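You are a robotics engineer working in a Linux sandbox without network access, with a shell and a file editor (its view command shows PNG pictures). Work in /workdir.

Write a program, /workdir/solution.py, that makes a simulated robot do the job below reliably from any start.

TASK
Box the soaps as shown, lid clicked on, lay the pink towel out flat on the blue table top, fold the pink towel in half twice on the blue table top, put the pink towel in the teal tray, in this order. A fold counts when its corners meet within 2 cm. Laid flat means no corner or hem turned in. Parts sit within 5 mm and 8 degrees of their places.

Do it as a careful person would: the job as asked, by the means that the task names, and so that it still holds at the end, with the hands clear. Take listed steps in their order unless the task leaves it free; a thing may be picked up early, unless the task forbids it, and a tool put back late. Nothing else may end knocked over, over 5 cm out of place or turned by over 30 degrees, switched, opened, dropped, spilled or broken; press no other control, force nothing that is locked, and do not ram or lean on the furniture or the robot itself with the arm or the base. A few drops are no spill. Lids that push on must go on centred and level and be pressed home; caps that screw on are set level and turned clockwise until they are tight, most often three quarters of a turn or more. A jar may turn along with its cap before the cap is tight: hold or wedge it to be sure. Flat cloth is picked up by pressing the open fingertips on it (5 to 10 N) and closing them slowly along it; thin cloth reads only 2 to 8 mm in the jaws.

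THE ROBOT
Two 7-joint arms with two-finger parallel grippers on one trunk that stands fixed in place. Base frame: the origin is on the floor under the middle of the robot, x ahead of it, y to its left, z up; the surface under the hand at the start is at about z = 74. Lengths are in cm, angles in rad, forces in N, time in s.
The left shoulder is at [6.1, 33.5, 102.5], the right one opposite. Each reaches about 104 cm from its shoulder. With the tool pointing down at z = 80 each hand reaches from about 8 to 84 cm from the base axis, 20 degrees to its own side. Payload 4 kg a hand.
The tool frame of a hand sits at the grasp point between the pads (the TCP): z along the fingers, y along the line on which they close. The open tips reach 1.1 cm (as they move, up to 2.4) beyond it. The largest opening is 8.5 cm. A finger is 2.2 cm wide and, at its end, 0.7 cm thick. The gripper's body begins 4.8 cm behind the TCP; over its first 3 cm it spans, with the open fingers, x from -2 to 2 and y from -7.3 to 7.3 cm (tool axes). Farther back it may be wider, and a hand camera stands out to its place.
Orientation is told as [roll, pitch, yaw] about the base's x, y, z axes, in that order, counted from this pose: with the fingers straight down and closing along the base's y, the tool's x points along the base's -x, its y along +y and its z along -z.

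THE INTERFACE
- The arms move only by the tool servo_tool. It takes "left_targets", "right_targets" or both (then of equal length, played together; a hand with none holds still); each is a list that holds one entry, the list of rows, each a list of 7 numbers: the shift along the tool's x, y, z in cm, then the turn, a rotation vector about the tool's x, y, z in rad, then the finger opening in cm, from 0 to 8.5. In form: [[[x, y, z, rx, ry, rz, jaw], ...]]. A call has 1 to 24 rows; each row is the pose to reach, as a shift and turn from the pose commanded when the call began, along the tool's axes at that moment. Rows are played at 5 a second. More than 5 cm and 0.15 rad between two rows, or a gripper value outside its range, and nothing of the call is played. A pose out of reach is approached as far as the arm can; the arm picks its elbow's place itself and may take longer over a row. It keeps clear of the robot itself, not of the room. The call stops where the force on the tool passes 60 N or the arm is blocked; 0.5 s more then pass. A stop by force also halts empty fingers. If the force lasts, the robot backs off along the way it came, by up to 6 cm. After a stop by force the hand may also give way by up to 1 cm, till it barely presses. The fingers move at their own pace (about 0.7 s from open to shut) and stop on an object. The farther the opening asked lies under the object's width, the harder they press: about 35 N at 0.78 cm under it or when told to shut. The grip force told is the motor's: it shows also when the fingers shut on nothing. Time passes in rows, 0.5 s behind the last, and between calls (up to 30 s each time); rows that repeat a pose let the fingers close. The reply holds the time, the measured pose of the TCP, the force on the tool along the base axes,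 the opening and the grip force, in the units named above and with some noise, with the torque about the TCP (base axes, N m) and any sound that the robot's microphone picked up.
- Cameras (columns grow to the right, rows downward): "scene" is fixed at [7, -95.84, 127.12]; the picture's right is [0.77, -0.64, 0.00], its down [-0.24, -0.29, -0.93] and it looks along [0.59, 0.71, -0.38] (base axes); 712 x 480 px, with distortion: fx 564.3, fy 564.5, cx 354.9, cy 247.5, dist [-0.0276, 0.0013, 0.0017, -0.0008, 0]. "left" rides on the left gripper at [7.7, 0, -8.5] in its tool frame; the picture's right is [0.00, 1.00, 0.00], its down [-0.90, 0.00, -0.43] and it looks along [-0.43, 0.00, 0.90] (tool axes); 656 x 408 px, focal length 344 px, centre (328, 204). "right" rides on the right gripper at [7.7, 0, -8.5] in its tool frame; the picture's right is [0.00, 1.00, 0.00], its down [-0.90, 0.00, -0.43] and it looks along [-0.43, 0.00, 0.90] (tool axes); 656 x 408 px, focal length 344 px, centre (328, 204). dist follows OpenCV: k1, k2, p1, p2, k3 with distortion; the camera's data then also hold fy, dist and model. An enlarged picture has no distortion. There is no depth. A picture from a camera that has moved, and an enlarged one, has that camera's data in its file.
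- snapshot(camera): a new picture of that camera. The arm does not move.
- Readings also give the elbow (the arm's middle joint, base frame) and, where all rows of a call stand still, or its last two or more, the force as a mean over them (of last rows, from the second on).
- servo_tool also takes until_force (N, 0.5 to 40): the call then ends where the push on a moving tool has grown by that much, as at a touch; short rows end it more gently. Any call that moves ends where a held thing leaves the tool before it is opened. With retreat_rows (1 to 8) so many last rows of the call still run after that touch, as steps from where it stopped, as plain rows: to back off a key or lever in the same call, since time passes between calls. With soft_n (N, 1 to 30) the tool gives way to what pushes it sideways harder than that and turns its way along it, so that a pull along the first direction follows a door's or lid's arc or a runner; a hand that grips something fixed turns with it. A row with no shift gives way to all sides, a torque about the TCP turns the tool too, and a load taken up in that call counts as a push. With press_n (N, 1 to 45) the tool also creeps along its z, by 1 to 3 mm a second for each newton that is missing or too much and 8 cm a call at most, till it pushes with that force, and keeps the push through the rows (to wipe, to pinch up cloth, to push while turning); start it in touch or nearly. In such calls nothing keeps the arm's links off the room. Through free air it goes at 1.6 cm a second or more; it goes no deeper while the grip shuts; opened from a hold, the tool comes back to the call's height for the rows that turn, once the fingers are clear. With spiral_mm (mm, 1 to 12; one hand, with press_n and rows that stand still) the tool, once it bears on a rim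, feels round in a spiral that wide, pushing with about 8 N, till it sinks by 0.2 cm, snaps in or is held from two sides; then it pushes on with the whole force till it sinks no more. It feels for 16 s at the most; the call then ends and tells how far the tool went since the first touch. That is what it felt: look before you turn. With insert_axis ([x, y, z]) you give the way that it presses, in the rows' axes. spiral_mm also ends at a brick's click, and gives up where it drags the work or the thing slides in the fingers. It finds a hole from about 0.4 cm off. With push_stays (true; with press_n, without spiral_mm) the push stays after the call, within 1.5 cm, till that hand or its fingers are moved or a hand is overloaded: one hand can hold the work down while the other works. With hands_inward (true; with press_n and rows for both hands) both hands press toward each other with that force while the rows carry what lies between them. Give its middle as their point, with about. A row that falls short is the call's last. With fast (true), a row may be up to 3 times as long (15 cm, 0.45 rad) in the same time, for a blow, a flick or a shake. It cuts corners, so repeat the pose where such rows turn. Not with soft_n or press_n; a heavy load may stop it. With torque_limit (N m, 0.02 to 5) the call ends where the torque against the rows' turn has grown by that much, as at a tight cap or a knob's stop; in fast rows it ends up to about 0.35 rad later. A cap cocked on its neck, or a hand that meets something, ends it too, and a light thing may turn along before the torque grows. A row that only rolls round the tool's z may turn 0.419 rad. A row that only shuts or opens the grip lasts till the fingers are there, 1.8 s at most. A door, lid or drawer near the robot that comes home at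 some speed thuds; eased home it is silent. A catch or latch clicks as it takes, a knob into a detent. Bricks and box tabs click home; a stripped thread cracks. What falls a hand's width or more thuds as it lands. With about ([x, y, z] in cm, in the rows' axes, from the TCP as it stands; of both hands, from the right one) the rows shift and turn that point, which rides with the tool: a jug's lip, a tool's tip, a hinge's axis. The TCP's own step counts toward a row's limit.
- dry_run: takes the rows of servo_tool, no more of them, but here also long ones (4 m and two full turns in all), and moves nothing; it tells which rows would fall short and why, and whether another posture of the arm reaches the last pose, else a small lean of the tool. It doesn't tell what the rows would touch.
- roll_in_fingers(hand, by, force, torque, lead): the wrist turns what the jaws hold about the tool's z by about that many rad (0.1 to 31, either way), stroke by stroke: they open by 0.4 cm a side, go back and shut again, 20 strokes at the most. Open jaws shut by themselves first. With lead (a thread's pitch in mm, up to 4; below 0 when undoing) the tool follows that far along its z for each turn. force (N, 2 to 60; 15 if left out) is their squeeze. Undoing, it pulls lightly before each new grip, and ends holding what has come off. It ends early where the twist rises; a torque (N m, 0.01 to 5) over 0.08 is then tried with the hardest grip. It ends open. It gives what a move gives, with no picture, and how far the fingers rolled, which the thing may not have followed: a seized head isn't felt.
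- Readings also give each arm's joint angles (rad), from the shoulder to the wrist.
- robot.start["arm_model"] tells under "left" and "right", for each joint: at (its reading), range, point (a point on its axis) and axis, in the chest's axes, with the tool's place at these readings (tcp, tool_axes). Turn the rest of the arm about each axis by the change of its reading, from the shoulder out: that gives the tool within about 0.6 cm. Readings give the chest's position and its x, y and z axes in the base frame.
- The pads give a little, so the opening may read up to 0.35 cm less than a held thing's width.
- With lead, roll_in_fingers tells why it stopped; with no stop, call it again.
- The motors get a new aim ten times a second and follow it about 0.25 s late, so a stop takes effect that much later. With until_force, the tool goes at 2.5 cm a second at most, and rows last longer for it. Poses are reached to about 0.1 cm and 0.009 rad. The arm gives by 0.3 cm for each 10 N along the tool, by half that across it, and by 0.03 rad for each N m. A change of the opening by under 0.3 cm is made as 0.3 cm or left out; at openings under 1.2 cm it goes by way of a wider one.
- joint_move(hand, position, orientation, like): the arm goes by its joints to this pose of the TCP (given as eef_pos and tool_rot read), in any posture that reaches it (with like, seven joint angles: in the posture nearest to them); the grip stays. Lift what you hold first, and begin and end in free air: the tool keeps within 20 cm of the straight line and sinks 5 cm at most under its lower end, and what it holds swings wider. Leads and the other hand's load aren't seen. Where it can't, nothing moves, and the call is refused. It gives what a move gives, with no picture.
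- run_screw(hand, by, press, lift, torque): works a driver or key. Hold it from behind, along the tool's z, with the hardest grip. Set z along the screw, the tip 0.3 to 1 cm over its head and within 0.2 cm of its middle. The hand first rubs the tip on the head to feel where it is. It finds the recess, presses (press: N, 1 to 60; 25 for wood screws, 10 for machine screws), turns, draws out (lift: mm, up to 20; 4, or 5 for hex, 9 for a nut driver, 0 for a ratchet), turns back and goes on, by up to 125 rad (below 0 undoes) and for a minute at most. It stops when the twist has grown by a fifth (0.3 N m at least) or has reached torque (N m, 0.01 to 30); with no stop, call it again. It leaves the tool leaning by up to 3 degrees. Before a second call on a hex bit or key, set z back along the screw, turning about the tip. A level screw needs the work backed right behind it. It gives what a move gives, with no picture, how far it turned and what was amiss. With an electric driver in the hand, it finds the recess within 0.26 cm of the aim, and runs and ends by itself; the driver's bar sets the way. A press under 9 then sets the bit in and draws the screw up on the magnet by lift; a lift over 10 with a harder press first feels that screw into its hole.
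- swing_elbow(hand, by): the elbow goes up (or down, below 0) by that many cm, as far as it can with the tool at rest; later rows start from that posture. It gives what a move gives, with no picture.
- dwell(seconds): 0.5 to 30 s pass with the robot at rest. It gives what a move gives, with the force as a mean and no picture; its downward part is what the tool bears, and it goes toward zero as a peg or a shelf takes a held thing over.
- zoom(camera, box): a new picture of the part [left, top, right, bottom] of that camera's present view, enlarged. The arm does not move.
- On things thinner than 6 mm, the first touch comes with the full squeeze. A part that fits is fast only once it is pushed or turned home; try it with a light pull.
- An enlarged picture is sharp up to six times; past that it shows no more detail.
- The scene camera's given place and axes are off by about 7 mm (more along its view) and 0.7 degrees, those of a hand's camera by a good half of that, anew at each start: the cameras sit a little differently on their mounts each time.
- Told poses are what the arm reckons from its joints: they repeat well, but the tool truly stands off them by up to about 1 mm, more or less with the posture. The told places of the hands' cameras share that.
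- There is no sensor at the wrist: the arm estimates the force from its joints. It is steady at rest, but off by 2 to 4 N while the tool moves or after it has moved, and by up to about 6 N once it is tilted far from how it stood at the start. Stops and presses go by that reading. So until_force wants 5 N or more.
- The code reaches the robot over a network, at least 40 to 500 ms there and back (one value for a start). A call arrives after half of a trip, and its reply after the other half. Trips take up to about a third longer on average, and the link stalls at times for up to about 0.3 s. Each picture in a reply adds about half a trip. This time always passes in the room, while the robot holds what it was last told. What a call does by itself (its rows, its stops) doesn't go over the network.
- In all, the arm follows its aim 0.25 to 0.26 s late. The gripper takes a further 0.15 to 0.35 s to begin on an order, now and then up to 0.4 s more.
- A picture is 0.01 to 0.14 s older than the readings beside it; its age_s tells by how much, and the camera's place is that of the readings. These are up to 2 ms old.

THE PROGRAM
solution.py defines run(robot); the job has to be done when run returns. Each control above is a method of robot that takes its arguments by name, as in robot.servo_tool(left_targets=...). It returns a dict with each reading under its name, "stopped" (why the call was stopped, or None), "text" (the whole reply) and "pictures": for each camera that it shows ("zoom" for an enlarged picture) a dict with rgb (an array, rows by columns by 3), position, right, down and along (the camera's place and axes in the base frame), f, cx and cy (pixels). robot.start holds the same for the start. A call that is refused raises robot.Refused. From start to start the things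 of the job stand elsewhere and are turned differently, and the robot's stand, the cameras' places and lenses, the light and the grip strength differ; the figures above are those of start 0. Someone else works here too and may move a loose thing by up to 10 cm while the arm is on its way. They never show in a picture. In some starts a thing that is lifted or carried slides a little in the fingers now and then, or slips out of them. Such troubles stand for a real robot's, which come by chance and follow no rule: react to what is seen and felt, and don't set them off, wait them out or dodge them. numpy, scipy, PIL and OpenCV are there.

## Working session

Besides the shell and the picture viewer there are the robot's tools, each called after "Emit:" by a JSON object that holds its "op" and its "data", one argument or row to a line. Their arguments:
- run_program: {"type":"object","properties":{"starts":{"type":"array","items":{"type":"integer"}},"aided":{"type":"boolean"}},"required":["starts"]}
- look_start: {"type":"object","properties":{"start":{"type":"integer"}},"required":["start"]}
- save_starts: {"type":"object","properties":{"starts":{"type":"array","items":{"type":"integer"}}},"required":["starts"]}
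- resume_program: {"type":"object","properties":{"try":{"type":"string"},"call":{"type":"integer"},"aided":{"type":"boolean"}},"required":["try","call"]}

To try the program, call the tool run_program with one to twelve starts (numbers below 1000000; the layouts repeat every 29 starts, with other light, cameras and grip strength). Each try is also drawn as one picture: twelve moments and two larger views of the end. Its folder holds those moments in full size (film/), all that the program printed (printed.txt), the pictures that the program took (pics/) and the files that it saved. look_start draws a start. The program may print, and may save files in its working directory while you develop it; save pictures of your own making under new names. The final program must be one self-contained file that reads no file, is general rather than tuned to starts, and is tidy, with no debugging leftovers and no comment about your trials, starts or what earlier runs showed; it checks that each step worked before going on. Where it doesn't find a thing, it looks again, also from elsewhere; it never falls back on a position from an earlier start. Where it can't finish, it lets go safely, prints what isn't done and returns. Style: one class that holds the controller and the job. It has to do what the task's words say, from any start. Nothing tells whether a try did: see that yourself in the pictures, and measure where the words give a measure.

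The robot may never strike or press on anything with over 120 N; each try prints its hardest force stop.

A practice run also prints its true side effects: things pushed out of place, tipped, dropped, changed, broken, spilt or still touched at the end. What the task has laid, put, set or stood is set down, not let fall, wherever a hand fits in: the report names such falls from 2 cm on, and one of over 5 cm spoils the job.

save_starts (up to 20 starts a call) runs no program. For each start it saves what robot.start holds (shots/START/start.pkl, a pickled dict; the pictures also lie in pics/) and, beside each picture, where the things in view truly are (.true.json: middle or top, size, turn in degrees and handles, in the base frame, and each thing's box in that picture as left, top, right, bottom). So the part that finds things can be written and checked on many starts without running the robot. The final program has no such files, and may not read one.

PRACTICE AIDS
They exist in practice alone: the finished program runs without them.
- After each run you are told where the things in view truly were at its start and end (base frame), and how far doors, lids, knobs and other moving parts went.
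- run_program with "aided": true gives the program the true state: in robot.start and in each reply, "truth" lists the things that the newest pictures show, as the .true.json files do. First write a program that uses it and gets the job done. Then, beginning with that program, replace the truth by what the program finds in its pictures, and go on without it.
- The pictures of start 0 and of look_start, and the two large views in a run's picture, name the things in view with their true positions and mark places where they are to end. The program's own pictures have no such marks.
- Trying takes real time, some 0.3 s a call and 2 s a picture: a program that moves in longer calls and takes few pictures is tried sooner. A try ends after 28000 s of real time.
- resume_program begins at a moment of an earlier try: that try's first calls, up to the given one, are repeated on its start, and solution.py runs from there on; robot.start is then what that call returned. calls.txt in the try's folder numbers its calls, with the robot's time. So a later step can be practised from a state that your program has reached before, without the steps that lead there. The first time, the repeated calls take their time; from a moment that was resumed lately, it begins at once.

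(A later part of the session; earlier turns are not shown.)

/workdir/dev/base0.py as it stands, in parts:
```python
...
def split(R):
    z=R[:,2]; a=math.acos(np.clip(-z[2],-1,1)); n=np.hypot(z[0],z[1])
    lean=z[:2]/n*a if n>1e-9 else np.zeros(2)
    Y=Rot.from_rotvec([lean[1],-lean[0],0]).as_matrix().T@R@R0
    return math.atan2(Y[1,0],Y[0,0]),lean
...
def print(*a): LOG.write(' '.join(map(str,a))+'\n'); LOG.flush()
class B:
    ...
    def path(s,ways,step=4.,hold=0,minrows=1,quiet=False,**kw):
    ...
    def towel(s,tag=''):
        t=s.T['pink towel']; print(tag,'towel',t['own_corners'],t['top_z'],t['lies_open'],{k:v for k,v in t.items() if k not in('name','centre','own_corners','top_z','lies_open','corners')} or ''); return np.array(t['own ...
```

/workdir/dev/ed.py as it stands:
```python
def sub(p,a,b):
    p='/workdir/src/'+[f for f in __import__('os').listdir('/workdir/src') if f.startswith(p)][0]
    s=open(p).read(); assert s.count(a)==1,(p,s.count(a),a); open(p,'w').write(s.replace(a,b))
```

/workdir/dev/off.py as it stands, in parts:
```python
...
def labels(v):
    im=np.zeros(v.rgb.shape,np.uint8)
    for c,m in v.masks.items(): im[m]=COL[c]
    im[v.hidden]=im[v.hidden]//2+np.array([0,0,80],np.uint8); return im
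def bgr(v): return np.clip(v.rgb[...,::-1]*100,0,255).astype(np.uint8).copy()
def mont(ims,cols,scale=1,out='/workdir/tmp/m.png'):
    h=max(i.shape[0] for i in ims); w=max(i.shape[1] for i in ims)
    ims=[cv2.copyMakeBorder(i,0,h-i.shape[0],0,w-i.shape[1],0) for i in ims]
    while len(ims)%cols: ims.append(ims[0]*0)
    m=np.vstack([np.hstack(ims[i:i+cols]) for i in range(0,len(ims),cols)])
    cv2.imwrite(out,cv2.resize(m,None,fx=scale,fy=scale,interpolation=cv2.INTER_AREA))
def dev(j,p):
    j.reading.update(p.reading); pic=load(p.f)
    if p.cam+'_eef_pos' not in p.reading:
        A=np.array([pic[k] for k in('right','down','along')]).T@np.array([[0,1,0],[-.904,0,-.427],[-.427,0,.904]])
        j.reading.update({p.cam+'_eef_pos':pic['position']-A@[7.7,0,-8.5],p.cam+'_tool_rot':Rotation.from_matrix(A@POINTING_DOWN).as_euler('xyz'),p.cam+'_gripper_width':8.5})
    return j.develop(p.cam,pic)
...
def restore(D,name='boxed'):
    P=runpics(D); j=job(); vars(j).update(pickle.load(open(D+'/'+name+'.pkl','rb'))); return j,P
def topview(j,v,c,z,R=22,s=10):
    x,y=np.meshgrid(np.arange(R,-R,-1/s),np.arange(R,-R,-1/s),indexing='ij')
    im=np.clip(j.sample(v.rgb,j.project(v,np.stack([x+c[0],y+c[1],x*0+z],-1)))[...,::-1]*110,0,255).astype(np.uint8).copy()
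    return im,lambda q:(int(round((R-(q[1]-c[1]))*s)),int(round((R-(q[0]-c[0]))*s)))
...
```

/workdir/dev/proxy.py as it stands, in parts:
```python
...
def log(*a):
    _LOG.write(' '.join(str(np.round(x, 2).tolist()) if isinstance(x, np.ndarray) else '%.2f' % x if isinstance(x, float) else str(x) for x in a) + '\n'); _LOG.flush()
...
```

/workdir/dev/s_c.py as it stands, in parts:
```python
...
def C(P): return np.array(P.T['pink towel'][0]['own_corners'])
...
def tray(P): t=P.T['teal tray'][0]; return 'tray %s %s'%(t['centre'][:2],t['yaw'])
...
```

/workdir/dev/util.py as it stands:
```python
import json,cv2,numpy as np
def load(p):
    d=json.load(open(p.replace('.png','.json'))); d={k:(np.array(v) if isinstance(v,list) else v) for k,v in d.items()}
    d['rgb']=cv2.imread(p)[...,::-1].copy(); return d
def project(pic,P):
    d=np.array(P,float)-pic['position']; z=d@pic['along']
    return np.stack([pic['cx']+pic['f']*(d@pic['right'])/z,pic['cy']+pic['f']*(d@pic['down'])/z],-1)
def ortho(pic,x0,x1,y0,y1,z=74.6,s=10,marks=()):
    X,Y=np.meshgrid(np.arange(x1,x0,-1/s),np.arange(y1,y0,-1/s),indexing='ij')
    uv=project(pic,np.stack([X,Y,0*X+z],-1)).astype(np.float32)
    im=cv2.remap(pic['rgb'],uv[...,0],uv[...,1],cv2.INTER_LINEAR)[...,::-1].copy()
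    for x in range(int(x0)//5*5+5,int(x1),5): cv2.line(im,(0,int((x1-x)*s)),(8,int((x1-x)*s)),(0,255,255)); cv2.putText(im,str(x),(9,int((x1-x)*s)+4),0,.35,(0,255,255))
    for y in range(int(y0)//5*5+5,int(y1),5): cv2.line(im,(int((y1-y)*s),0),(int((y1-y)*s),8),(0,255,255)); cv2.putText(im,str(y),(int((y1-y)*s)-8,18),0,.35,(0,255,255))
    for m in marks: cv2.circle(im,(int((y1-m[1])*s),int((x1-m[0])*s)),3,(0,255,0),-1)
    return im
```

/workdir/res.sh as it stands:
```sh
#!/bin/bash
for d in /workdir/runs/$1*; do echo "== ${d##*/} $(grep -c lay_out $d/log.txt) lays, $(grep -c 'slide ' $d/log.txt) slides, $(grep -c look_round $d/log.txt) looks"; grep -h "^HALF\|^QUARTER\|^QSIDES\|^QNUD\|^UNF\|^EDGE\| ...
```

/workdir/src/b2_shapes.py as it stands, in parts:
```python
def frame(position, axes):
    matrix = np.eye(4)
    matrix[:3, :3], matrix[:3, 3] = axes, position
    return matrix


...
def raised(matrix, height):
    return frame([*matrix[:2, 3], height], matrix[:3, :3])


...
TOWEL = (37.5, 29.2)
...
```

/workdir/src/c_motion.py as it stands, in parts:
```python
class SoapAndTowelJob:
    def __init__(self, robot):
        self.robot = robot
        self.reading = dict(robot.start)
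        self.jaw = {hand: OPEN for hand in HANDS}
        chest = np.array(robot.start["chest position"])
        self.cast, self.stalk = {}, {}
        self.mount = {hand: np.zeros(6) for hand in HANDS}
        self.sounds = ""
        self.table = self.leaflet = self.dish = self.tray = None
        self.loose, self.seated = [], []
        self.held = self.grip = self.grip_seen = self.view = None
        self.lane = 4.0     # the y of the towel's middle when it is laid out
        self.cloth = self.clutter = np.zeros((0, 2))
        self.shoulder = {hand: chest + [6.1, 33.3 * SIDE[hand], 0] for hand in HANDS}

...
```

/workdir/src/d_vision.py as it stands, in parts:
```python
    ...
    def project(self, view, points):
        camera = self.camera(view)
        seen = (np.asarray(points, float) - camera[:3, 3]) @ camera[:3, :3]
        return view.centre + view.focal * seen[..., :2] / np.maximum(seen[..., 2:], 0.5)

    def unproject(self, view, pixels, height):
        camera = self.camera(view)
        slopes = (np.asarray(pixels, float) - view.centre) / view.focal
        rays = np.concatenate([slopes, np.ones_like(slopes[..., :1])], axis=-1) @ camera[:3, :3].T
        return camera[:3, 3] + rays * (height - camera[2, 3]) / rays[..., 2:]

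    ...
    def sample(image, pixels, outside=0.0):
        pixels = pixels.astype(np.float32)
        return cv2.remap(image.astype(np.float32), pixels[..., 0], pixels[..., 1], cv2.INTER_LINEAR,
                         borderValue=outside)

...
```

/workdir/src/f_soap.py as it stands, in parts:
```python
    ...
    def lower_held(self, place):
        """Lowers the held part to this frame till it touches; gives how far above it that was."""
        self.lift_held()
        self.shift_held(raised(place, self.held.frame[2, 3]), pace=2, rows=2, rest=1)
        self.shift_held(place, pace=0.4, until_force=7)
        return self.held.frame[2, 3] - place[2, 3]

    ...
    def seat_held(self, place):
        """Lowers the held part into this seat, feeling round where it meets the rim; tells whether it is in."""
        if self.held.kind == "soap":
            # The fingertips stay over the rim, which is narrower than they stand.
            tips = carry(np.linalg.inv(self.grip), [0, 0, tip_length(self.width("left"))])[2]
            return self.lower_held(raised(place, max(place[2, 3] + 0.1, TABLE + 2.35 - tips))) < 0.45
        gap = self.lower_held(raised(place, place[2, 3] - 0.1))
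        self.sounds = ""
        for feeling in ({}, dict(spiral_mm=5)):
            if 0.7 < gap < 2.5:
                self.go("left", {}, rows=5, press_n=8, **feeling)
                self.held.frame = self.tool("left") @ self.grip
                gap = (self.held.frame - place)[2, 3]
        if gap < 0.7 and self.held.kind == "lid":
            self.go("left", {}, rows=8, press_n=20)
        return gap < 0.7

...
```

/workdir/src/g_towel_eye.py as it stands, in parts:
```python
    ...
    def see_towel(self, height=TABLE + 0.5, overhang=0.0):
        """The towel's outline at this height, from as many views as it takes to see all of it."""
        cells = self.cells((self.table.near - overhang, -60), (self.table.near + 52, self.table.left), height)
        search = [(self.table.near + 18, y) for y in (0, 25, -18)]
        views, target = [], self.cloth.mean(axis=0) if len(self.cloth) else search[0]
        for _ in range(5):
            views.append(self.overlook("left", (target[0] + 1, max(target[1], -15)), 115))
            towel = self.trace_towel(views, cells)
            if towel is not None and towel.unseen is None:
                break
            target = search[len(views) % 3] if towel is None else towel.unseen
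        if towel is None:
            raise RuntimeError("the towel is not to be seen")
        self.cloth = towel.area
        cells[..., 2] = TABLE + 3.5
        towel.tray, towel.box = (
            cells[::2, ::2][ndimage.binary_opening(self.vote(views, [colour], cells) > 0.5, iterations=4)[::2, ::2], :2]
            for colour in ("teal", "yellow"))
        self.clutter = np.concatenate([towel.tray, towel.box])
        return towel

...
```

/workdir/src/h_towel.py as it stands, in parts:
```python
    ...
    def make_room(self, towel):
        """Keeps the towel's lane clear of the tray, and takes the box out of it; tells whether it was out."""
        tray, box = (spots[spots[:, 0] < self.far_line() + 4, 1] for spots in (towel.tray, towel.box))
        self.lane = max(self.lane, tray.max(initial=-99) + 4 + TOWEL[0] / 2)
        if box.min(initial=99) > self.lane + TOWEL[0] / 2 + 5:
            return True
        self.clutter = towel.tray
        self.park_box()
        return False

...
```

```bash
cd /workdir; cat dev/proxy.py dev/off.py dev/fin.py dev/pk.py dev/tv.py dev/ed.py; cat tmp/variant.py; ls runs/039*; cat runs/039_start3/log.txt | cut -c1-220 | head -80
```

```text
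# ---- dev proxy
import os as _os, pickle as _pk, time as _time
_LOG = open('log.txt', 'w')
def log(*a):
    _LOG.write(' '.join(str(np.round(x, 2).tolist()) if isinstance(x, np.ndarray) else '%.2f' % x if isinstance(x, float) else str(x) for x in a) + '\n'); _LOG.flush()
class Proxy:
    def __init__(s, robot):
        s.r = robot; s.start = robot.start; s.Refused = robot.Refused; s.T = {}; s.shots = []; s.n = 0; s.R = {}; s.t = 0; s.see(robot.start)
    def see(s, r):
        seen = {}; s.R.update({k: v for k, v in r.items() if k not in ('pictures', 'truth', 'text', 'arm_model')})
        for t in r.get('truth', []): seen.setdefault(t['name'], []).append(t)
        s.T.update(seen); s.t = r.get('t', s.t)
        if r.get('pictures'):
            s.shots.append(dict(n=s.n, truth=r.get('truth'), cams=list(r['pictures']), reading=dict(s.R)))
            _pk.dump(s.shots, open('shots.pkl', 'wb'))
        x = {k[:44]: str(v)[:150] for k, v in r.items() if not any(w in k for w in ('eef_pos', 'tool_rot', '_force', '_torque', 'width', 'joint angles', 'elbow', 'chest', 'truth', 'pictures', 'text', 'mean force', 'arm_model', 'so far', 'allow a turn', 'taken')) and k != 't' and v is not None and 'as much as was asked' not in str(v)}
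        if x: log('   ! #%d' % s.n, x['stopped'][11:70] if 'stopped' in x else x)
        return r
    def __getattr__(s, name):
        def f(**kw):
            s.n += 1
            return s.see(getattr(s.r, name)(**kw))
        return f
def _fmt(a):
    if isinstance(a, Record) and hasattr(a, 'frame'):
        f = a.frame; return '%s(%.2f,%.2f,%.2f y%.1f t%.0f m%.2f v%.2f)' % (a.kind, *f[:3, 3], math.degrees(yaw_of(f)), math.degrees(math.acos(min(1, f[2, 2]))), getattr(a, 'match', 0), getattr(a, 'visible', 0))
    if isinstance(a, Record) and hasattr(a, 'outline'): return 'towel'
    if isinstance(a, Record): return 'view' if hasattr(a, 'masks') else '{' + ' '.join('%s=%s' % (k, _fmt(v)) for k, v in vars(a).items()) + '}'
    if isinstance(a, np.ndarray): return '' if a.shape == (4, 4) else str(np.round(a, 1).tolist()) if a.size < 13 else 'arr'
    if isinstance(a, (list, tuple)): return '[' + ','.join(_fmt(x) for x in a[:6]) + ']'
    if isinstance(a, dict): return '{' + ' '.join('%s:%s' % (k, _fmt(v)) for k, v in a.items()) + '}'
    return '%.2f' % a if isinstance(a, float) else '' if callable(a) else str(a)
def trace(j, P, names, after=None):
    depth = [0]
    def wrap(n):
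        f = getattr(j, n)
        def g(*a, **k):
            depth[0] += 1
            try: r = f(*a, **k)
            finally: depth[0] -= 1
            log('%s#%d %.0fs %s %s -> %s' % (' ' * depth[0], P.n, P.t, n, '' if n in ('lead','lay_out','pinch') else ' '.join(map(_fmt, a)), _fmt(r)), after(n) or '' if after else '')
            return r
        setattr(j, n, g)
    for n in names:
        if hasattr(j, n): wrap(n)
def true_parts(P):
    return ' '.join('%s(%s,%s,%s y%.0f t%s)' % (n.split()[-1], *t['centre'][:2], t['foot_top_z'][0], t['yaw'], t['tilt']) for n in ('soap dish', 'drain grid', 'green soap', 'soap dish lid') for t in P.T.get(n, []))
def true_towel(P):
    t = P.T.get('pink towel')
    if not t: return ''
    t = t[0]; return 'TRUE %s top %s open %s' % (str(t['own_corners']).replace(' ', ''), t['top_z'], t['lies_open'])
import sys,glob,time,pickle,types,os,json; sys.path.insert(0,'/workdir/dev')
import os as _o; _o.path.exists("/workdir/tmp/m.png") and _o.remove("/workdir/tmp/m.png")
from util import load
_F=[f for f in sorted(glob.glob('/workdir/src/*.py'))]
exec(''.join(open(f).read() for f in _F))
def job():
    return SoapAndTowelJob(types.SimpleNamespace(start={'chest position':[0,0,102.48]}))
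def runpics(D):
    S=pickle.load(open(D+'/shots.pkl','rb')); F=sorted(glob.glob(D+'/pics/*.png')); out=[]
    k=0
    for s in S:
        for c in sorted(s['cams']):
            f=F[k]; k+=1
            assert c in f,(c,f)
            out.append(Record(f=f,cam=c,truth=s['truth'],reading=s['reading'],n=s['n']))
    return out
COL={'pink':(180,100,255),'blue':(160,80,30),'teal':(200,200,0),'green':(0,200,0),'yellow':(0,220,255),'white':(255,255,255)}
def labels(v):
    im=np.zeros(v.rgb.shape,np.uint8)
    for c,m in v.masks.items(): im[m]=COL[c]
    im[v.hidden]=im[v.hidden]//2+np.array([0,0,80],np.uint8); return im
def bgr(v): return np.clip(v.rgb[...,::-1]*100,0,255).astype(np.uint8).copy()
def mont(ims,cols,scale=1,out='/workdir/tmp/m.png'):
    h=max(i.shape[0] for i in ims); w=max(i.shape[1] for i in ims)
    ims=[cv2.copyMakeBorder(i,0,h-i.shape[0],0,w-i.shape[1],0) for i in ims]
    while len(ims)%cols: ims.append(ims[0]*0)
    m=np.vstack([np.hstack(ims[i:i+cols]) for i in range(0,len(ims),cols)])
    cv2.imwrite(out,cv2.resize(m,None,fx=scale,fy=scale,interpolation=cv2.INTER_AREA))
def dev(j,p):
    j.reading.update(p.reading); pic=load(p.f)
    if p.cam+'_eef_pos' not in p.reading:
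        A=np.array([pic[k] for k in('right','down','along')]).T@np.array([[0,1,0],[-.904,0,-.427],[-.427,0,.904]])
        j.reading.update({p.cam+'_eef_pos':pic['position']-A@[7.7,0,-8.5],p.cam+'_tool_rot':Rotation.from_matrix(A@POINTING_DOWN).as_euler('xyz'),p.cam+'_gripper_width':8.5})
    return j.develop(p.cam,pic)
NAME={'soap dish':'dish','soap dish lid':'lid','drain grid':'grid','green soap':'soap','teal tray':'tray'}
def truths(P):
    T={}
    for p in P:
        for t in p.truth or []:
            if t['name'] in NAME: T[(NAME[t['name']],tuple(t['centre']))]=t
    return [Record(kind=k,frame=lying(c,math.radians(t['yaw'])),true=np.array([c[0],c[1],math.radians(t['yaw'])])) for (k,c),t in T.items()]
def err(t): return np.round([*(t.frame[:2,3]-t.true[:2]),math.degrees(nearest(yaw_of(t.frame)-t.true[2],0,PI))],2).tolist()
def draw(j,v,things,im=None,s=1):
    im=bgr(v) if im is None else im
    im=cv2.resize(im,None,fx=s,fy=s,interpolation=cv2.INTER_CUBIC)
    for t in things:
        for pc in KINDS[t.kind].pieces:
            h=cv2.convexHull(((j.project(v,carry(t.frame,pc))+.5)*s-.5).astype(np.float32))
            cv2.polylines(im,[np.clip(h*16,-1e5,1e5).astype(np.int32)],True,(0,0,255),1,cv2.LINE_AA,4)
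    c,_=cv2.findContours(cv2.resize(v.hidden,None,fx=s,fy=s),0,1); cv2.drawContours(im,c,-1,(0,255,0),1)
    return im
def restore(D,name='boxed'):
    P=runpics(D); j=job(); vars(j).update(pickle.load(open(D+'/'+name+'.pkl','rb'))); return j,P
def topview(j,v,c,z,R=22,s=10):
    x,y=np.meshgrid(np.arange(R,-R,-1/s),np.arange(R,-R,-1/s),indexing='ij')
    im=np.clip(j.sample(v.rgb,j.project(v,np.stack([x+c[0],y+c[1],x*0+z],-1)))[...,::-1]*110,0,255).astype(np.uint8).copy()
    return im,lambda q:(int(round((R-(q[1]-c[1]))*s)),int(round((R-(q[0]-c[0]))*s)))
def show_towel(j,v,tw,C=None,z=75,R=22,s=10):
    im,px=topview(j,v,tw.area.mean(0),z,R,s)
    for q in tw.outline[::3]: cv2.circle(im,px(q),1,(255,255,0),-1)
    for k in tw.stripes: cv2.circle(im,px(tw.outline[k]),5,(255,0,0),2)
    for k in j.likeliest_hem(tw,[]): cv2.arrowedLine(im,px(tw.outline[k]),px(tw.outline[k]+3*tw.inward[k]),(0,0,255),2); cv2.putText(im,'%.1f'%tw.bend[k],px(tw.outline[k]+5*tw.inward[k]),0,0.4,(0,0,0))
    for i,q in enumerate(C if C is not None else []): cv2.circle(im,px(q),3,(0,255,0),-1); cv2.putText(im,'%d'%i,px(q),0,0.45,(0,255,255))
    return im
exec(open('/workdir/dev/off.py').read())
# fin.py runs... : top views with true corners of the overhead pictures after the towel was flat (N last), and the last right picture
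ims=[]; R=float(os.environ.get('R',14)); s=int(os.environ.get('S',11)); N=int(os.environ.get('N',3))
for D in [d for a in sys.argv[1:] for d in sorted(glob.glob('/workdir/runs/%s*'%a))]:
    j=job(); vars(j).update(pickle.load(open(D+'/boxed.pkl','rb'))); j.leaflet=None
    P=runpics(D); L=[p for p in P if p.cam=='left' and p.n and p.reading['left_eef_pos'][2]>109][-N:] if N else []
    for p in L+[p for p in P if p.cam=='right'][-1:]:
        t=[t for t in p.truth or [] if t['name']=='pink towel']
        if not t: ims.append(np.zeros((10,10,3),np.uint8)); continue
        v=dev(j,p); c=np.array(t[0]['centre']); u=np.arange(-R,R,1/s); X,Y=np.meshgrid(c[0]-u,c[1]-u,indexing='ij')
        im=np.clip(j.sample(v.rgb,j.project(v,np.stack([X,Y,X*0+t[0]['top_z']-.6],-1)))[...,::-1]*100,0,255).astype(np.uint8).copy()
        for q in t[0]['own_corners']:
            w=j.unproject(v,j.project(v,q),t[0]['top_z']-.6); cv2.circle(im,(int((c[1]-w[1]+R)*s),int((c[0]-w[0]+R)*s)),2,(0,255,0) if q[2]>75.3 else (255,0,0),-1)
        cv2.putText(im,'%s #%d'%(D[-11:],p.n),(5,15),0,0.45,(255,255,255)); ims.append(im)
mont(ims,int(os.environ.get('C',N+1)),1)
exec(open('/workdir/dev/off.py').read())
# pk.py first last runs... : scene peeks cropped round the towel
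a,b=int(sys.argv[1]),int(sys.argv[2]); R=int(os.environ.get('R',75)); ims=[]
for D in [d for r in sys.argv[3:] for d in sorted(glob.glob('/workdir/runs/%s'%r))]:
    P=[p for p in runpics(D) if p.cam==os.environ.get('CAM','scene') and p.n]
    for p in P[a:b or None]:
        t=[t for t in p.truth or [] if t['name']=='pink towel']; im=cv2.imread(p.f)
        if R:
            c=load(p.f); q=(np.array(t[0]['centre'] if t else [50,0,76])+[0,0,2]-c['position'])@np.array([c[k] for k in('right','down','along')]).T; x,y=np.clip(np.int32([c['cx'],c['cy']]+c['f']*q[:2]/q[2]),0,[700,470])
            im=cv2.copyMakeBorder(im,R+20,R+20,R+20,R+20,0)[y+20:y+20+2*R,x+20:x+20+2*R]
        ims.append(im)
mont(ims,int(os.environ.get('C',6)),float(os.environ.get('S',1.5)))
exec(open('/workdir/dev/off.py').read())
# tv.py statefile runs... : top views of the towel in the overhead pictures
ims=[]; R=int(os.environ.get('R',24)); s=int(os.environ.get('S',9)); last=int(os.environ.get('N',99))
for D in [d for a in sys.argv[1:] for d in sorted(glob.glob('/workdir/runs/%s*'%a))]:
    st=D.split('_')[-1]; f=sorted(glob.glob('/workdir/runs/*_%s/boxed.pkl'%st),key=lambda f:(os.path.getsize(f)>0,f.startswith(D),f))[-1]
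    j=job(); vars(j).update(pickle.load(open(f,'rb'))); own=[]
    for p in runpics(D):
        t=[t for t in p.truth or [] if t['name']=='pink towel']
        if p.cam!='left' or p.n==0 or 'left_eef_pos' not in p.reading or p.reading['left_eef_pos'][2]<109: continue
        v=dev(j,p); cells=j.cells((j.table.near,-60),(j.table.near+52,j.table.left),74.5); tw=j.trace_towel([v],cells)
        if tw is None: continue
        im=show_towel(j,v,tw,t[0]['own_corners'] if t else None,74.5,R,s); cv2.putText(im,'%s #%d %s'%(D[-11:],p.n,t[0]['lies_open'] if t else ''),(5,35),0,0.5,(255,255,255)); own.append(im)
    ims+=own[-last:]
mont(ims,min(len(ims),int(os.environ.get('C',4))),1)
def sub(p,a,b):
    p='/workdir/src/'+[f for f in __import__('os').listdir('/workdir/src') if f.startswith(p)][0]
    s=open(p).read(); assert s.count(a)==1,(p,s.count(a),a); open(p,'w').write(s.replace(a,b))

runs/039_start10:
boxed.pkl
calls.txt
edge.pkl
film
film.png
flat0.pkl
flat1.pkl
log.txt
pics
printed.txt
quarter0.pkl
quarter1.pkl
shots.pkl
solution.py

runs/039_start14:
boxed.pkl
calls.txt
film
film.png
flat0.pkl
log.txt
pics
printed.txt
quarter0.pkl
shots.pkl
solution.py

runs/039_start15:
boxed.pkl
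calls.txt
edge.pkl
film
film.png
flat0.pkl
flat1.pkl
log.txt
pics
printed.txt
quarter0.pkl
quarter1.pkl
shots.pkl
solution.py

runs/039_start3:
calls.txt
film
film.png
log.txt
pics
printed.txt
shots.pkl
solution.py
#1 9s settle_posture left [44,26.00,104] -> None 
#2 17s settle_posture right [44,-26.00,104] -> None 
   ! #26 row 12 (left hand): the held thing left the tool; the comma
 #35 76s look_round  -> None 
 #43 95s slide dish(57.68,31.07,74.00 y8.2 t0 m1.00 v1.00) -> None 
#61 124s install grid [0,0,0.40] -> None 
#76 150s install soap [3.30,0,0.90] -> None 
   ! #84 row 5 (left hand): the held thing left the tool; the comman
 #93 176s look_round  -> None 
#110 209s install soap [-3.30,0,0.90] -> None 
   ! #121 {'heard': 'snap'}
 #150 273s look_round  -> None 
 #159 290s look_round  -> None 
 #168 306s look_round  -> None 
 #177 322s look_round  -> None 
 #186 338s look_round  -> None 
Traceback (most recent call last):
  File "solution.py", line 1567, in run
    STAGES(j,P,stage)
    ~~~~~~^^^^^^^^^^^
  File "solution.py", line 1608, in STAGES
    j.survey(); j.stand_by('right'); j.box_soaps(); dump(j,P,'boxed')
                                     ~~~~~~~~~~~^^
  File "solution.py", line 897, in box_soaps
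    self.install(name, seat)
    ~~~~~~~~~~~~^^^^^^^^^^^^
  File "solution.py", line 1529, in g
    try: r = f(*a, **k)
             ~^^^^^^^^^
  File "solution.py", line 916, in install
    raise RuntimeError(f"the {name} does not sit in its place")
RuntimeError: the lid does not sit in its place

END 23:13:20 337.80 357.28
```

```bash
cd /workdir; sed -n '108,152p' runs/039_start3/calls.txt | cut -c1-260
```

```text
108 208.1 s servo_tool
109 209.2 s servo_tool
110 209.3 s snapshot
111 210.8 s servo_tool
112 210.9 s snapshot
113 212.7 s servo_tool
114 215.1 s servo_tool
115 218.1 s servo_tool
116 218.2 s snapshot
117 219.7 s servo_tool
118 220.9 s servo_tool
119 221.0 s snapshot
120 223.1 s servo_tool
121 225.6 s servo_tool
122 227.8 s servo_tool
123 230.3 s servo_tool
124 231.7 s servo_tool
125 233.5 s servo_tool
126 235.7 s servo_tool
127 238.0 s servo_tool
128 238.8 s servo_tool
129 240.6 s servo_tool
130 242.8 s servo_tool
131 245.0 s servo_tool
132 245.8 s servo_tool
133 247.6 s servo_tool
134 249.8 s servo_tool
135 252.0 s servo_tool
136 252.8 s servo_tool
137 254.6 s servo_tool
138 256.8 s servo_tool
139 259.0 s servo_tool
140 259.8 s servo_tool
141 260.6 s servo_tool
142 262.0 s servo_tool
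143 262.1 s snapshot
144 263.8 s servo_tool
145 266.0 s servo_tool
146 266.1 s snapshot
147 268.7 s servo_tool
148 268.8 s snapshot
149 272.8 s servo_tool
150 272.9 s snapshot
151 280.3 s servo_tool
152 280.4 s snapshot
```

```bash
cd /workdir; python3 - <<'E'
exec(open('dev/ed.py').read())
sub('f_','''        gap = self.lower_held(raised(place, place[2, 3] - 0.1))
        self.sounds = ""
''','''        self.sounds = ""
        gap = self.lower_held(raised(place, place[2, 3] - 0.1))
''')
E
grep -v "^ *#.*quadr" runs/039_start14/log.txt | sed 's/, /,/g' | cut -c1-230 | tail -40
```

```text
QNUDGED [-1.7,-1.4] gap 2.00 outer [0.1,0.1] low-in [-1.0,0.4] up-in [-1.1,-1.5] at [41.3,-16.8]
#250 522s see_towel 75.20 -> towel 
      TRUE [[41.4,-16.7,76.1],[41.3,-16.8,74.3],[40.3,-16.4,74.8],[40.2,-18.3,74.4]] top 78.0 open 0.27
#257 546s pinch  -> [] l [49.8,-15.1,79.0,3.0] w0.45 F[0.5,-0.5,-1.0] r [46.0,-38.0,99.0,3.1] w8.53 F[0.4,1.1,-0.1]
#264 562s see_towel 75.20 -> towel 
      TRUE [[43.3,23.2,74.3],[42.7,-14.4,74.5],[41.7,-14.0,74.9],[47.9,7.9,76.1]] top 78.3 open 0.5
#272 593s pinch  -> [] l [46.6,19.8,77.9,1.5] w0.40 F[1.8,0.6,-0.7] r [45.1,-11.6,78.4,4.7] w0.40 F[-0.3,0.6,0.9]
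UNFOLDED
 #284 618s see_towel  -> towel 
      TRUE [[69.1,22.0,74.8],[45.8,-4.2,74.7],[65.6,-16.2,75.4],[72.7,8.7,74.3]] top 78.1 open 0.48
 #284 618s make_room towel -> True lane 4.0 near 39.2 far 71.1 
 #293 642s pinch  -> [] l [65.8,20.3,77.7,4.5] w0.65 F[-0.6,-0.4,-0.1] r [48.4,-3.8,77.8,4.1] w0.28 F[0.7,1.4,1.4]
 #309 673s lay_out  -> None l [67.2,23.7,84.7,4.7] w6.05 F[0.3,-0.1,0.4] r [67.4,-15.6,84.9,4.7] w5.95 F[-0.5,0.2,0.6]
 #316 685s see_towel  -> towel 
      TRUE [[60.8,17.7,74.3],[68.1,-17.4,74.3],[41.9,-7.6,74.3],[56.2,27.0,75.1]] top 76.7 open 0.75
  #341 724s park_box  -> None 
Traceback (most recent call last):
  File "solution.py",line 1567,in run
    STAGES(j,P,stage)
    ~~~~~~^^^^^^^^^^^
  File "solution.py",line 1611,in STAGES
    c=j.spread_towel(); dump(j,P,'flat%d'%cycle); k=order(P,c); F=C(P)[k,:2]
  File "solution.py",line 1529,in g
    try: r = f(*a,**k)
             ~^^^^^^^^^
  File "solution.py",line 1228,in spread_towel
    if not self.make_room(towel):
           ~~~~~~~~~~~~~~^^^^^^^
  File "solution.py",line 1531,in g
    log('%s#%d %.0fs %s %s -> %s' % (' ' * depth[0],P.n,P.t,n,'' if n in ('lead','lay_out','pinch') else ' '.join(map(_fmt,a)),_fmt(r)),after(n) or '' if after else '')
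                                                                                                                                               ~~~~~^^^
  File "solution.py",line 1561,in after
    if n=='make_room': return 'lane %.1f near %.1f far %.1f '%(j.lane,j.table.near,j.far_line())
                                                                                   ~~~~~~~~~~^^
  File "solution.py",line 1214,in far_line
    reach = x + math.sqrt(REACH ** 2 - (self.lane - TOWEL[0] / 2 - y) ** 2) - 4
                ~~~~~~~~~^^^^^^^^^^^^^^^^^^^^^^^^^^^^^^^^^^^^^^^^^^^^^^^^^^
ValueError: math domain error

END 23:25:29 724.20 1084.27
```

```bash
cd /workdir; cat > tmp/t.py <<'E'
exec(open('/workdir/dev/off.py').read())
D='runs/039_start14'; j,P=restore(D,'quarter0')
L=[p for p in P if 309<p.n<=316 and p.cam=='left']; ims=[]
for p in L:
    v=dev(j,p); print(p.n,p.reading['left_eef_pos']); ims+=[bgr(v),labels(v)]
mont(ims,2,0.7)
E
python3 tmp/t.py
```

```text
314 [59.54, 4.02, 107.12]
316 [43.49, 3.94, 114.96]
```

View /workdir/tmp/m.png

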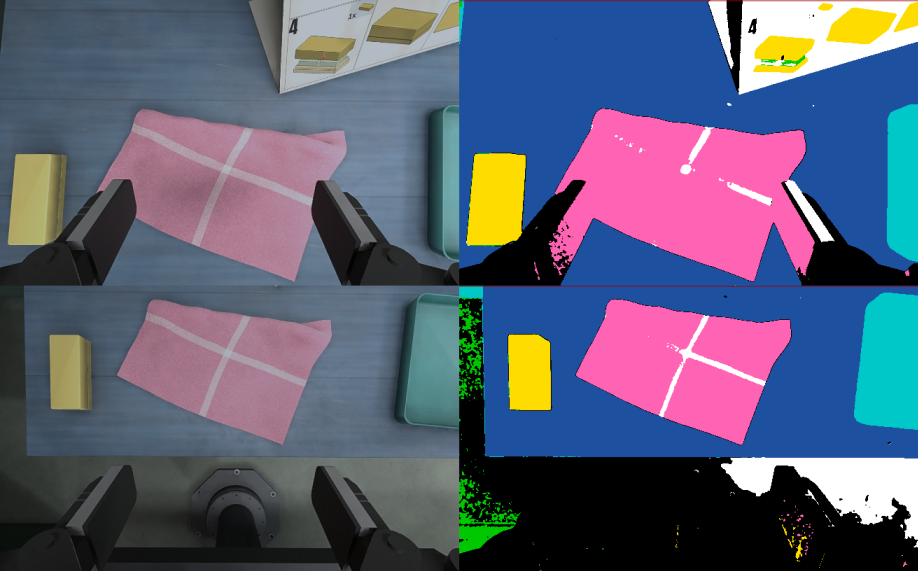

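```bash
cd /workdir; python3 - <<'E'
exec(open('dev/ed.py').read())
sub('g_','''        self.clutter = np.concatenate([towel.tray, towel.box])''','''        towel.tray = towel.tray[np.linalg.norm(towel.tray - self.tray.frame[:2, 3], axis=1) < 28]
        self.clutter = np.concatenate([towel.tray, towel.box])''')
sub('h_','''self.lane = max(self.lane, tray.max(initial=-99) + 4 + TOWEL[0] / 2)''','''self.lane = np.clip(tray.max(initial=-99) + 4 + TOWEL[0] / 2, self.lane, 17)''')
E
W=170 ./res.sh 039 "^   ! "| grep -v "held thing\|snap" | cut -c1-170; ./res.sh 037;  ./res.sh 036
```

```text
== 039_start10 3 lays, 0 slides, 0 looks
HALF 0 left [-0.4,0.1] right [0.0,-0.3] crept [[0.2,0.0],[0.2,0.1]] sides [37.76,14.99,38.13,15.27]
   ! #169 {'left hand out of reach,approached as far as': 'row 8 (row 8: joint 4 at its end (1 is at the shoulder); short by 1.3 cm and 0.0 rad)'}
WIDTH 3.89
QUARTER gap 5.94 outer [0.8,4.9] low-in [0.0,-0.2] up-in [0.1,-1.0] at [32.9,-12.8]
QNUDGED [-0.8,-5.3] gap 3.45 outer [-0.5,2.3] low-in [0.0,-0.1] up-in [0.5,-1.0] at [34.3,-17.0]
QNUDGED [0.7,-2.7] gap 1.03 outer [0.5,-0.9] low-in [-0.2,-0.3] up-in [0.3,-0.8] at [34.2,-17.3]
UNFOLDED
HALF 0.50 left [-0.7,-0.6] right [-0.5,-0.6] crept [[0.2,0.1],[0.0,-0.2]] sides [38.24,14.67,38.25,15.19]
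   ! #327 {'left hand out of reach,approached as far as': 'row 8 (row 8: joint 4 at its end (1 is at the shoulder); short by 0.4 cm and 0.0 rad)'}
   ! #329 {'left hand out of reach,approached as far as': "row 7 (row 7: the arm would meet the robot's body; short by 0.7 cm and 0.0 rad)"}
WIDTH 4.03
QUARTER gap 1.36 outer [-0.1,0.5] low-in [-0.4,-0.6] up-in [-0.5,-0.8] at [36.2,-13.8]
QNUDGED [-0.2,-1.0] gap 1.33 outer [-0.7,0.5] low-in [-0.4,-0.5] up-in [-0.4,-0.8] at [36.1,-14.4]
QNUDGED [0.4,-0.9] gap 1.02 outer [-0.1,0.3] low-in [-0.4,-0.6] up-in [-0.3,-0.7] at [36.2,-15.1]
EDGE near 29.2 gap 1.43 outer [-0.5,0.5] low-in [-1.0,0.6] up-in [-1.3,0.6] at [26.4,3.5]
WIDTH 1.51
FINAL gap 2.28 outer [2.1,0.9] low-in [0.7,0.6] up-in [0.6,0.5] at [40.6,-38.0]
END 23:33:12 946.30 1545.39
== 039_start14 3 lays, 1 slides, 0 looks
   ! #93 row 5 (left hand): it sank and bears again,or is held from
HALF 0 left [-0.8,0.4] right [-0.7,0.6] crept [[0.4,0.0],[0.2,-0.1]] sides [37.87,13.39,38.34,13.87]
WIDTH 4.00
QUARTER gap 5.32 outer [0.8,4.3] low-in [-0.6,0.6] up-in [-0.3,-0.9] at [42.2,-12.4]
QNUDGED [-1.1,-4.4] gap 2.86 outer [1.3,1.2] low-in [-0.9,0.5] up-in [-0.4,-1.1] at [42.1,-16.1]
QNUDGED [-1.7,-1.4] gap 2.00 outer [0.1,0.1] low-in [-1.0,0.4] up-in [-1.1,-1.5] at [41.3,-16.8]
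UNFOLDED
ValueError: math domain error
END 23:25:29 724.20 1084.27
== 039_start15 3 lays, 1 slides, 0 looks
   ! #95 row 5 (left hand): it sank and bears again,or is held from
HALF 0.50 left [-0.7,-0.2] right [-1.7,-0.7] crept [[0.4,-0.5],[0.6,0.1]] sides [37.11,15.41,38.14,14.98]
   ! #216 {'left hand out of reach,approached as far as': 'row 8 (row 8: joint 4 at its end (1 is at the shoulder); short by 0.5 cm and 0.0 rad)'}
WIDTH 4.00
QUARTER gap 2.09 outer [-1.3,1.0] low-in [-2.0,-0.6] up-in [-1.6,-0.9] at [35.8,-13.6]
QNUDGED [0.1,-1.5] gap 2.62 outer [-1.8,0.2] low-in [-2.5,-0.8] up-in [-1.9,-1.0] at [36.2,-13.8]
QNUDGED [0.3,-0.8] gap 2.60 outer [-2.0,0.3] low-in [-2.4,-1.0] up-in [-2.0,-1.1] at [37.0,-14.6]
UNFOLDED
HALF 0 left [0.0,0.7] right [-0.3,0.2] crept [[-0.1,-0.2],[-0.2,0.1]] sides [38.15,14.96,38.36,14.63]
   ! #409 {'left hand out of reach,approached as far as': 'row 8 (row 8: joint 4 at its end (1 is at the shoulder); short by 1.2 cm and 0.0 rad)'}
   ! #411 {'left hand out of reach,approached as far as': "row 8 (row 8: the arm would meet the robot's body; short by 2.3 cm and 0.0 rad)"}
WIDTH 4.05
QUARTER gap 4.37 outer [-1.0,3.0] low-in [-0.3,0.3] up-in [0.2,-1.2] at [32.6,-11.2]
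QNUDGED [1.0,-3.3] gap 3.55 outer [-1.8,1.8] low-in [-0.6,0.4] up-in [0.5,-0.9] at [34.0,-13.3]
QNUDGED [1.8,-2.0] gap 3.61 outer [-2.8,1.5] low-in [-0.4,0.2] up-in [-0.1,-0.9] at [36.7,-15.4]
EDGE near 29.2 gap 3.56 outer [1.5,2.6] low-in [0.0,0.6] up-in [-1.3,0.4] at [26.0,3.2]
WIDTH 1.73
FINAL gap 3.35 outer [2.4,1.9] low-in [0.7,0.3] up-in [-0.6,0.4] at [40.9,-22.6]
END 23:40:39 1164.40 1992.50
== 039_start3 0 lays, 1 slides, 7 looks
    raise RuntimeError(f"the {name} does not sit in its place")
RuntimeError: the lid does not sit in its place
END 23:13:20 337.80 357.28
== 037_start12 0 lays, 0 slides, 0 looks
END 22:48:11 484.40 261.84
== 036_start0 1 lays, 1 slides, 0 looks
HALF left [-0.7,-0.7] right [-2.4,-0.3] sides [37.94,15.87,38.13,15.46]
QUARTER gap 2.43 outer [-1.3,1.1] low-in [-2.4,-0.4] up-in [-1.7,-1.0] at [43.7,-14.3]
QSIDES [20.02,15.67,19.05,14.88] 1.19
EDGE near 39.2 gap 2.80 outer [0.6,2.1] low-in [-0.1,2.8] up-in [-0.8,2.0] at [36.4,2.1]
WIDTH 1.12
FINAL gap 2.38 outer [0.9,2.0] low-in [-0.9,2.2] up-in [-1.1,1.4] at [48.4,-29.8]
END 22:28:20 599.40 738.50
== 036_start12 2 lays, 1 slides, 1 looks
HALF left [28.8,-1.6] right [29.6,-1.3] sides [37.75,29.62,37.46,28.87]
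QUARTER gap 29.44 outer [15.3,8.0] low-in [29.4,-1.6] up-in [14.7,15.5] at [41.4,-2.8]
QSIDES [18.72,29.27,18.71,29.15] 0.50
END 22:30:14 673.00 863.98
== 036_start13 2 lays, 1 slides, 0 looks
HALF left [-1.0,-1.2] right [0.5,-0.9] sides [38.53,14.61,38.63,15.29]
QUARTER gap 1.43 outer [1.4,0.2] low-in [0.5,-0.8] up-in [0.8,-1.1] at [42.4,-14.7]
QSIDES [19.99,15.32,18.23,15.13] 0.83
EDGE near 39.2 gap 1.30 outer [-0.1,-1.1] low-in [-0.8,-0.5] up-in [-1.1,-0.7] at [36.3,4.5]
WIDTH 1.47
FINAL gap 1.12 outer [0.9,-0.1] low-in [0.1,0.1] up-in [-0.2,-0.3] at [52.2,-32.6]
END 22:30:01 601.60 852.94
== 036_start9 1 lays, 0 slides, 0 looks
HALF left [-0.2,-1.7] right [0.4,-1.1] sides [38.98,14.44,37.63,14.63]
QUARTER gap 3.01 outer [-0.4,1.9] low-in [0.4,-1.0] up-in [0.2,0.1] at [33.8,-12.8]
QSIDES [19.83,13.81,18.47,15.81] 1.22
EDGE near 29.2 gap 2.64 outer [1.4,0.7] low-in [-1.0,-0.4] up-in [-0.1,-0.2] at [26.3,4.0]
WIDTH 1.33
FINAL gap 4.62 outer [3.4,2.2] low-in [-0.2,-0.7] up-in [1.6,0.1] at [40.9,-27.4]
END 22:25:04 396.60 555.49
```

```bash
cd /workdir; cat > dev/cv.py <<'E'
exec(open('/workdir/dev/off.py').read())
# cv.py runs... : close views (hand below z 95, leaning) as top views round the towel's near right corner
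ims=[]; R=float(os.environ.get('R',9)); s=int(os.environ.get('S',16)); a,b=[int(x) for x in os.environ.get('K','0,99').split(',')]
for D in [d for r in sys.argv[1:] for d in sorted(glob.glob('/workdir/runs/%s*'%r))]:
    if not os.path.exists(D+'/boxed.pkl'): continue
    j,P=restore(D); j.leaflet=None; own=[]
    for p in P:
        t=[t for t in p.truth or [] if t['name']=='pink towel']
        if p.cam=='scene' or not p.n or not t or abs(p.reading[p.cam+'_eef_pos'][2]-92)>1 or p.reading[p.cam+'_gripper_width']<8: continue
        v=dev(j,p); C=np.array(t[0]['own_corners']); c=C[np.linalg.norm(C[:,:2]-p.reading[p.cam+'_eef_pos'][:2],axis=1).argmin(),:2]+[4,0]; z=t[0]['top_z']-.6 if t[0]['top_z']<77 else 76
        u=np.arange(-R,R,1/s); X,Y=np.meshgrid(c[0]-u,c[1]-u,indexing='ij')
        im=np.clip(j.sample(v.rgb,j.project(v,np.stack([X,Y,X*0+z],-1)))[...,::-1]*100,0,255).astype(np.uint8).copy()
        for q in C:
            w=j.unproject(v,j.project(v,q),z); cv2.circle(im,(int((c[1]-w[1]+R)*s),int((c[0]-w[0]+R)*s)),2,(0,255,0) if q[2]>75.3 else (255,0,0),-1)
        cv2.putText(im,'%s #%d'%(D[-11:],p.n),(5,15),0,0.45,(255,255,255)); own.append(im)
    ims+=own[a:b]
mont(ims,int(os.environ.get('C',5)),1)
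E
R=10 S=13 C=5 python3 dev/cv.py 039_start10 039_start14 039_start15
```

```text
(no output)
```

View /workdir/tmp/m.png

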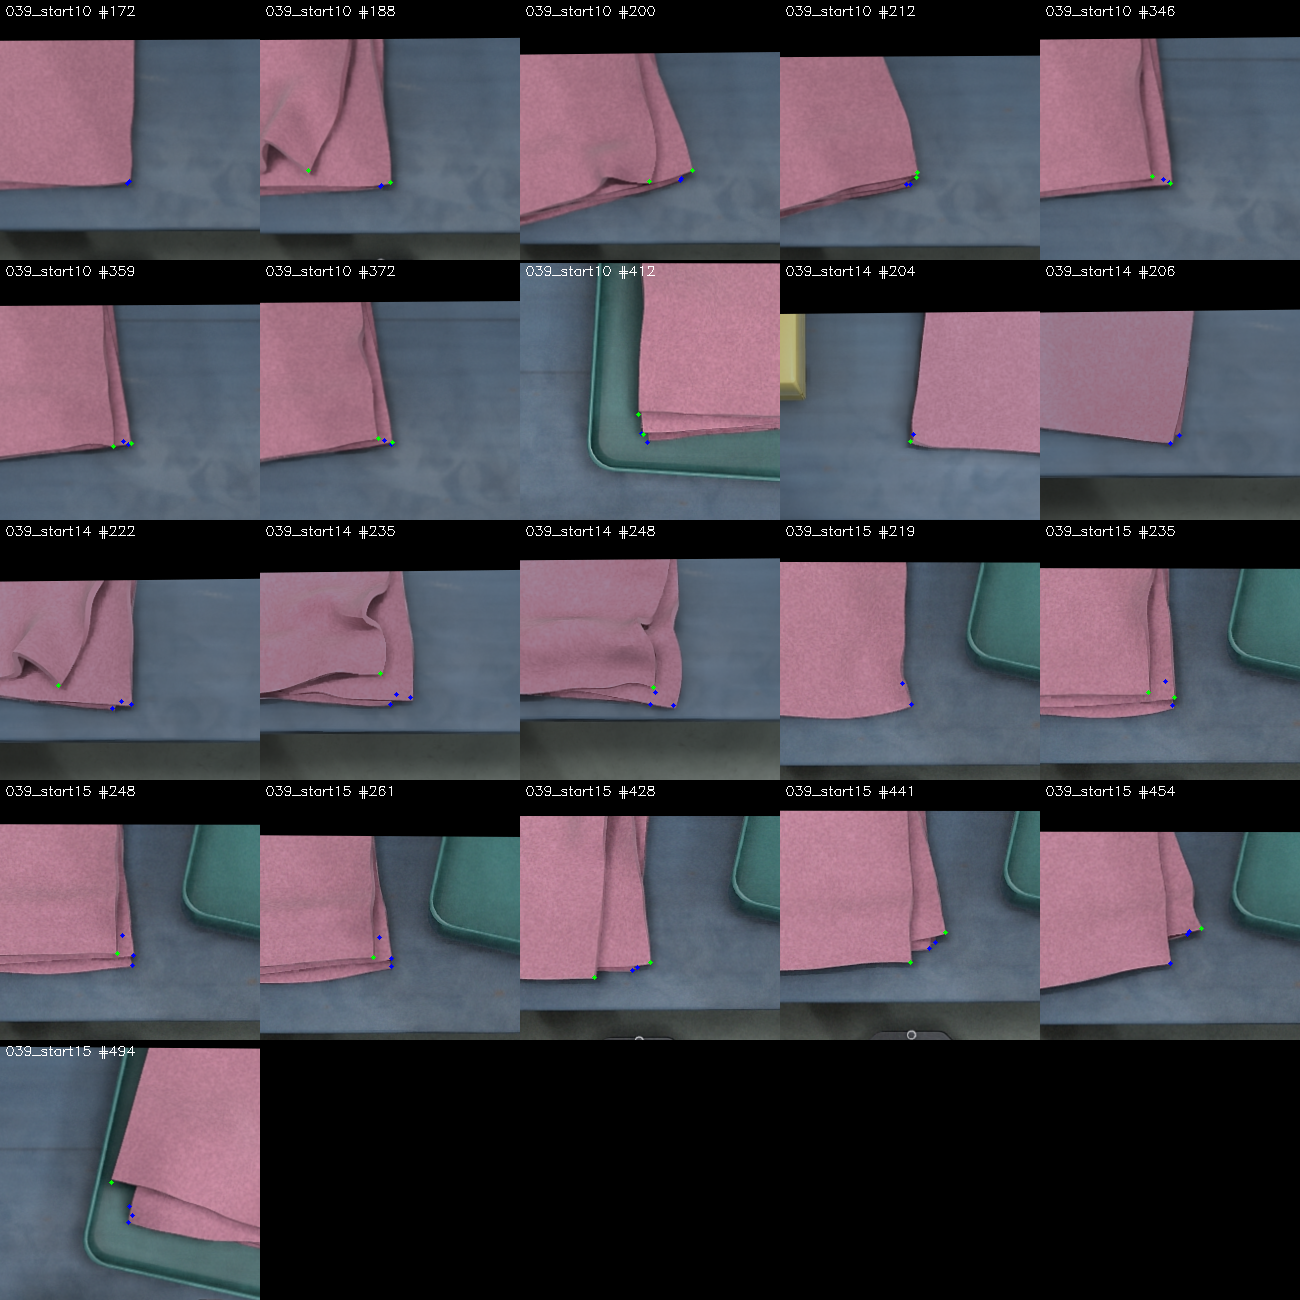

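```bash
cd /workdir; for d in 039_start15 036_start0; do echo == $d; grep -B9 "^HALF" runs/$d/log.txt | sed 's/, /,/g; s/ F\[[^]]*\]//g' | grep -v "see_towel\|DUMP\|spread_towel\|^--" | cut -c1-210 | head -8; done; cat > tmp/t.py <<'E'
exec(open('/workdir/dev/off.py').read())
ims=[]
for D,n in (('runs/039_start15',217),('runs/036_start0',None)):
    j,P=restore(D); j.leaflet=None
    import re
    n=int(re.search(r'#(\d+) \S+ fold_forward',open(D+'/log.txt').read()).group(1))
    L=[p for p in P if p.cam=='left' and p.n and p.reading['left_eef_pos'][2]>109]
    for p in [p for p in L if p.n<n][-1:]+[p for p in L if p.n>n][:1]:
        v=dev(j,p); t=[t for t in p.truth if t['name']=='pink towel'][0]
        im,px=topview(j,v,(j.table.near+17,j.lane),74.6,22,11)
        for q in t['own_corners']: cv2.circle(im,px(q),2,(0,255,0),-1)
        ims.append(im)
mont(ims,2,1)
E
python3 tmp/t.py
```

```text
== 039_start15
      TRUE [[33.5,23.7,74.3],[35.2,-13.7,74.9],[64.0,-12.7,74.3],[63.3,25.0,74.3]] top 74.9 open 1.0
 #202 422s quadrangle towel -> {corners=[[33.4,23.8],[35.4,-14.0],[64.2,-12.6],[63.6,25.5]] gaps=[0.3,0.3,0.3,0.8] stray=0.80 bends=[1.4,1.4,1.5,1.2] sides=[37.9,28.8,38.1,30.3]} 
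 #209 444s pinch  -> [] l [61.6,23.7,77.6,4.8] w0.23 r [62.3,-11.1,77.6,1.6] w0.44
#213 458s fold_forward [[33.4,23.8],[35.4,-14.0],[64.2,-12.6],[63.6,25.5]] -> True 
      TRUE [[33.9,23.2,74.3],[35.8,-13.6,74.4],[34.1,-14.3,74.3],[33.2,23.0,75.0]] top 76.1 open 0.53
#215 462s quadrangle towel -> {corners=[[33.0,23.0],[33.6,-14.1],[49.0,-14.1],[47.9,24.0]] gaps=[0.4,0.4,0.6,0.4] stray=1.08 bends=[1.4,1.3,1.3,1.4] sides=[37.1,15.4,38.1,15.0]} 
HALF 0.50 left [-0.7,-0.2] right [-1.7,-0.7] crept [[0.4,-0.5],[0.6,0.1]] sides [37.11,15.41,38.14,14.98]
      TRUE [[33.7,25.0,74.3],[33.0,-12.4,74.4],[62.5,-13.1,74.3],[62.4,24.5,75.1]] top 75.1 open 1.0
== 036_start0
 #190 437s pinch  -> [] l [70.5,22.1,77.9,4.7] w0.25 r [70.4,-12.8,77.6,1.6] w0.31
   peek over TRUE [[42.7,22.9,74.2],[43.5,-14.2,74.3],[44.1,-14.9,75.6],[43.8,22.5,76.0]] top 76.7 open 0.46
#195 452s fold_forward [[42.4,23.9],[42.8,-14.2],[72.4,-14.5],[72.4,23.6]] -> True 
      TRUE [[42.8,22.8,74.3],[43.7,-14.4,74.3],[41.3,-14.7,74.4],[42.1,22.1,75.5]] top 76.1 open 0.5
      tray [58.8,-32.3] -78.0
#197 457s quadrangle towel -> {corners=[[41.7,22.9],[40.9,-15.1],[56.7,-14.9],[57.1,23.2]] gaps=[0.8,0.6,0.4,0.7] stray=0.63 bends=[1.2,1.3,1.4,1.2] sides=[37.9,15.9,38.1,15.5]} 
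HALF left [-0.7,-0.7] right [-2.4,-0.3] sides [37.94,15.87,38.13,15.46]
```

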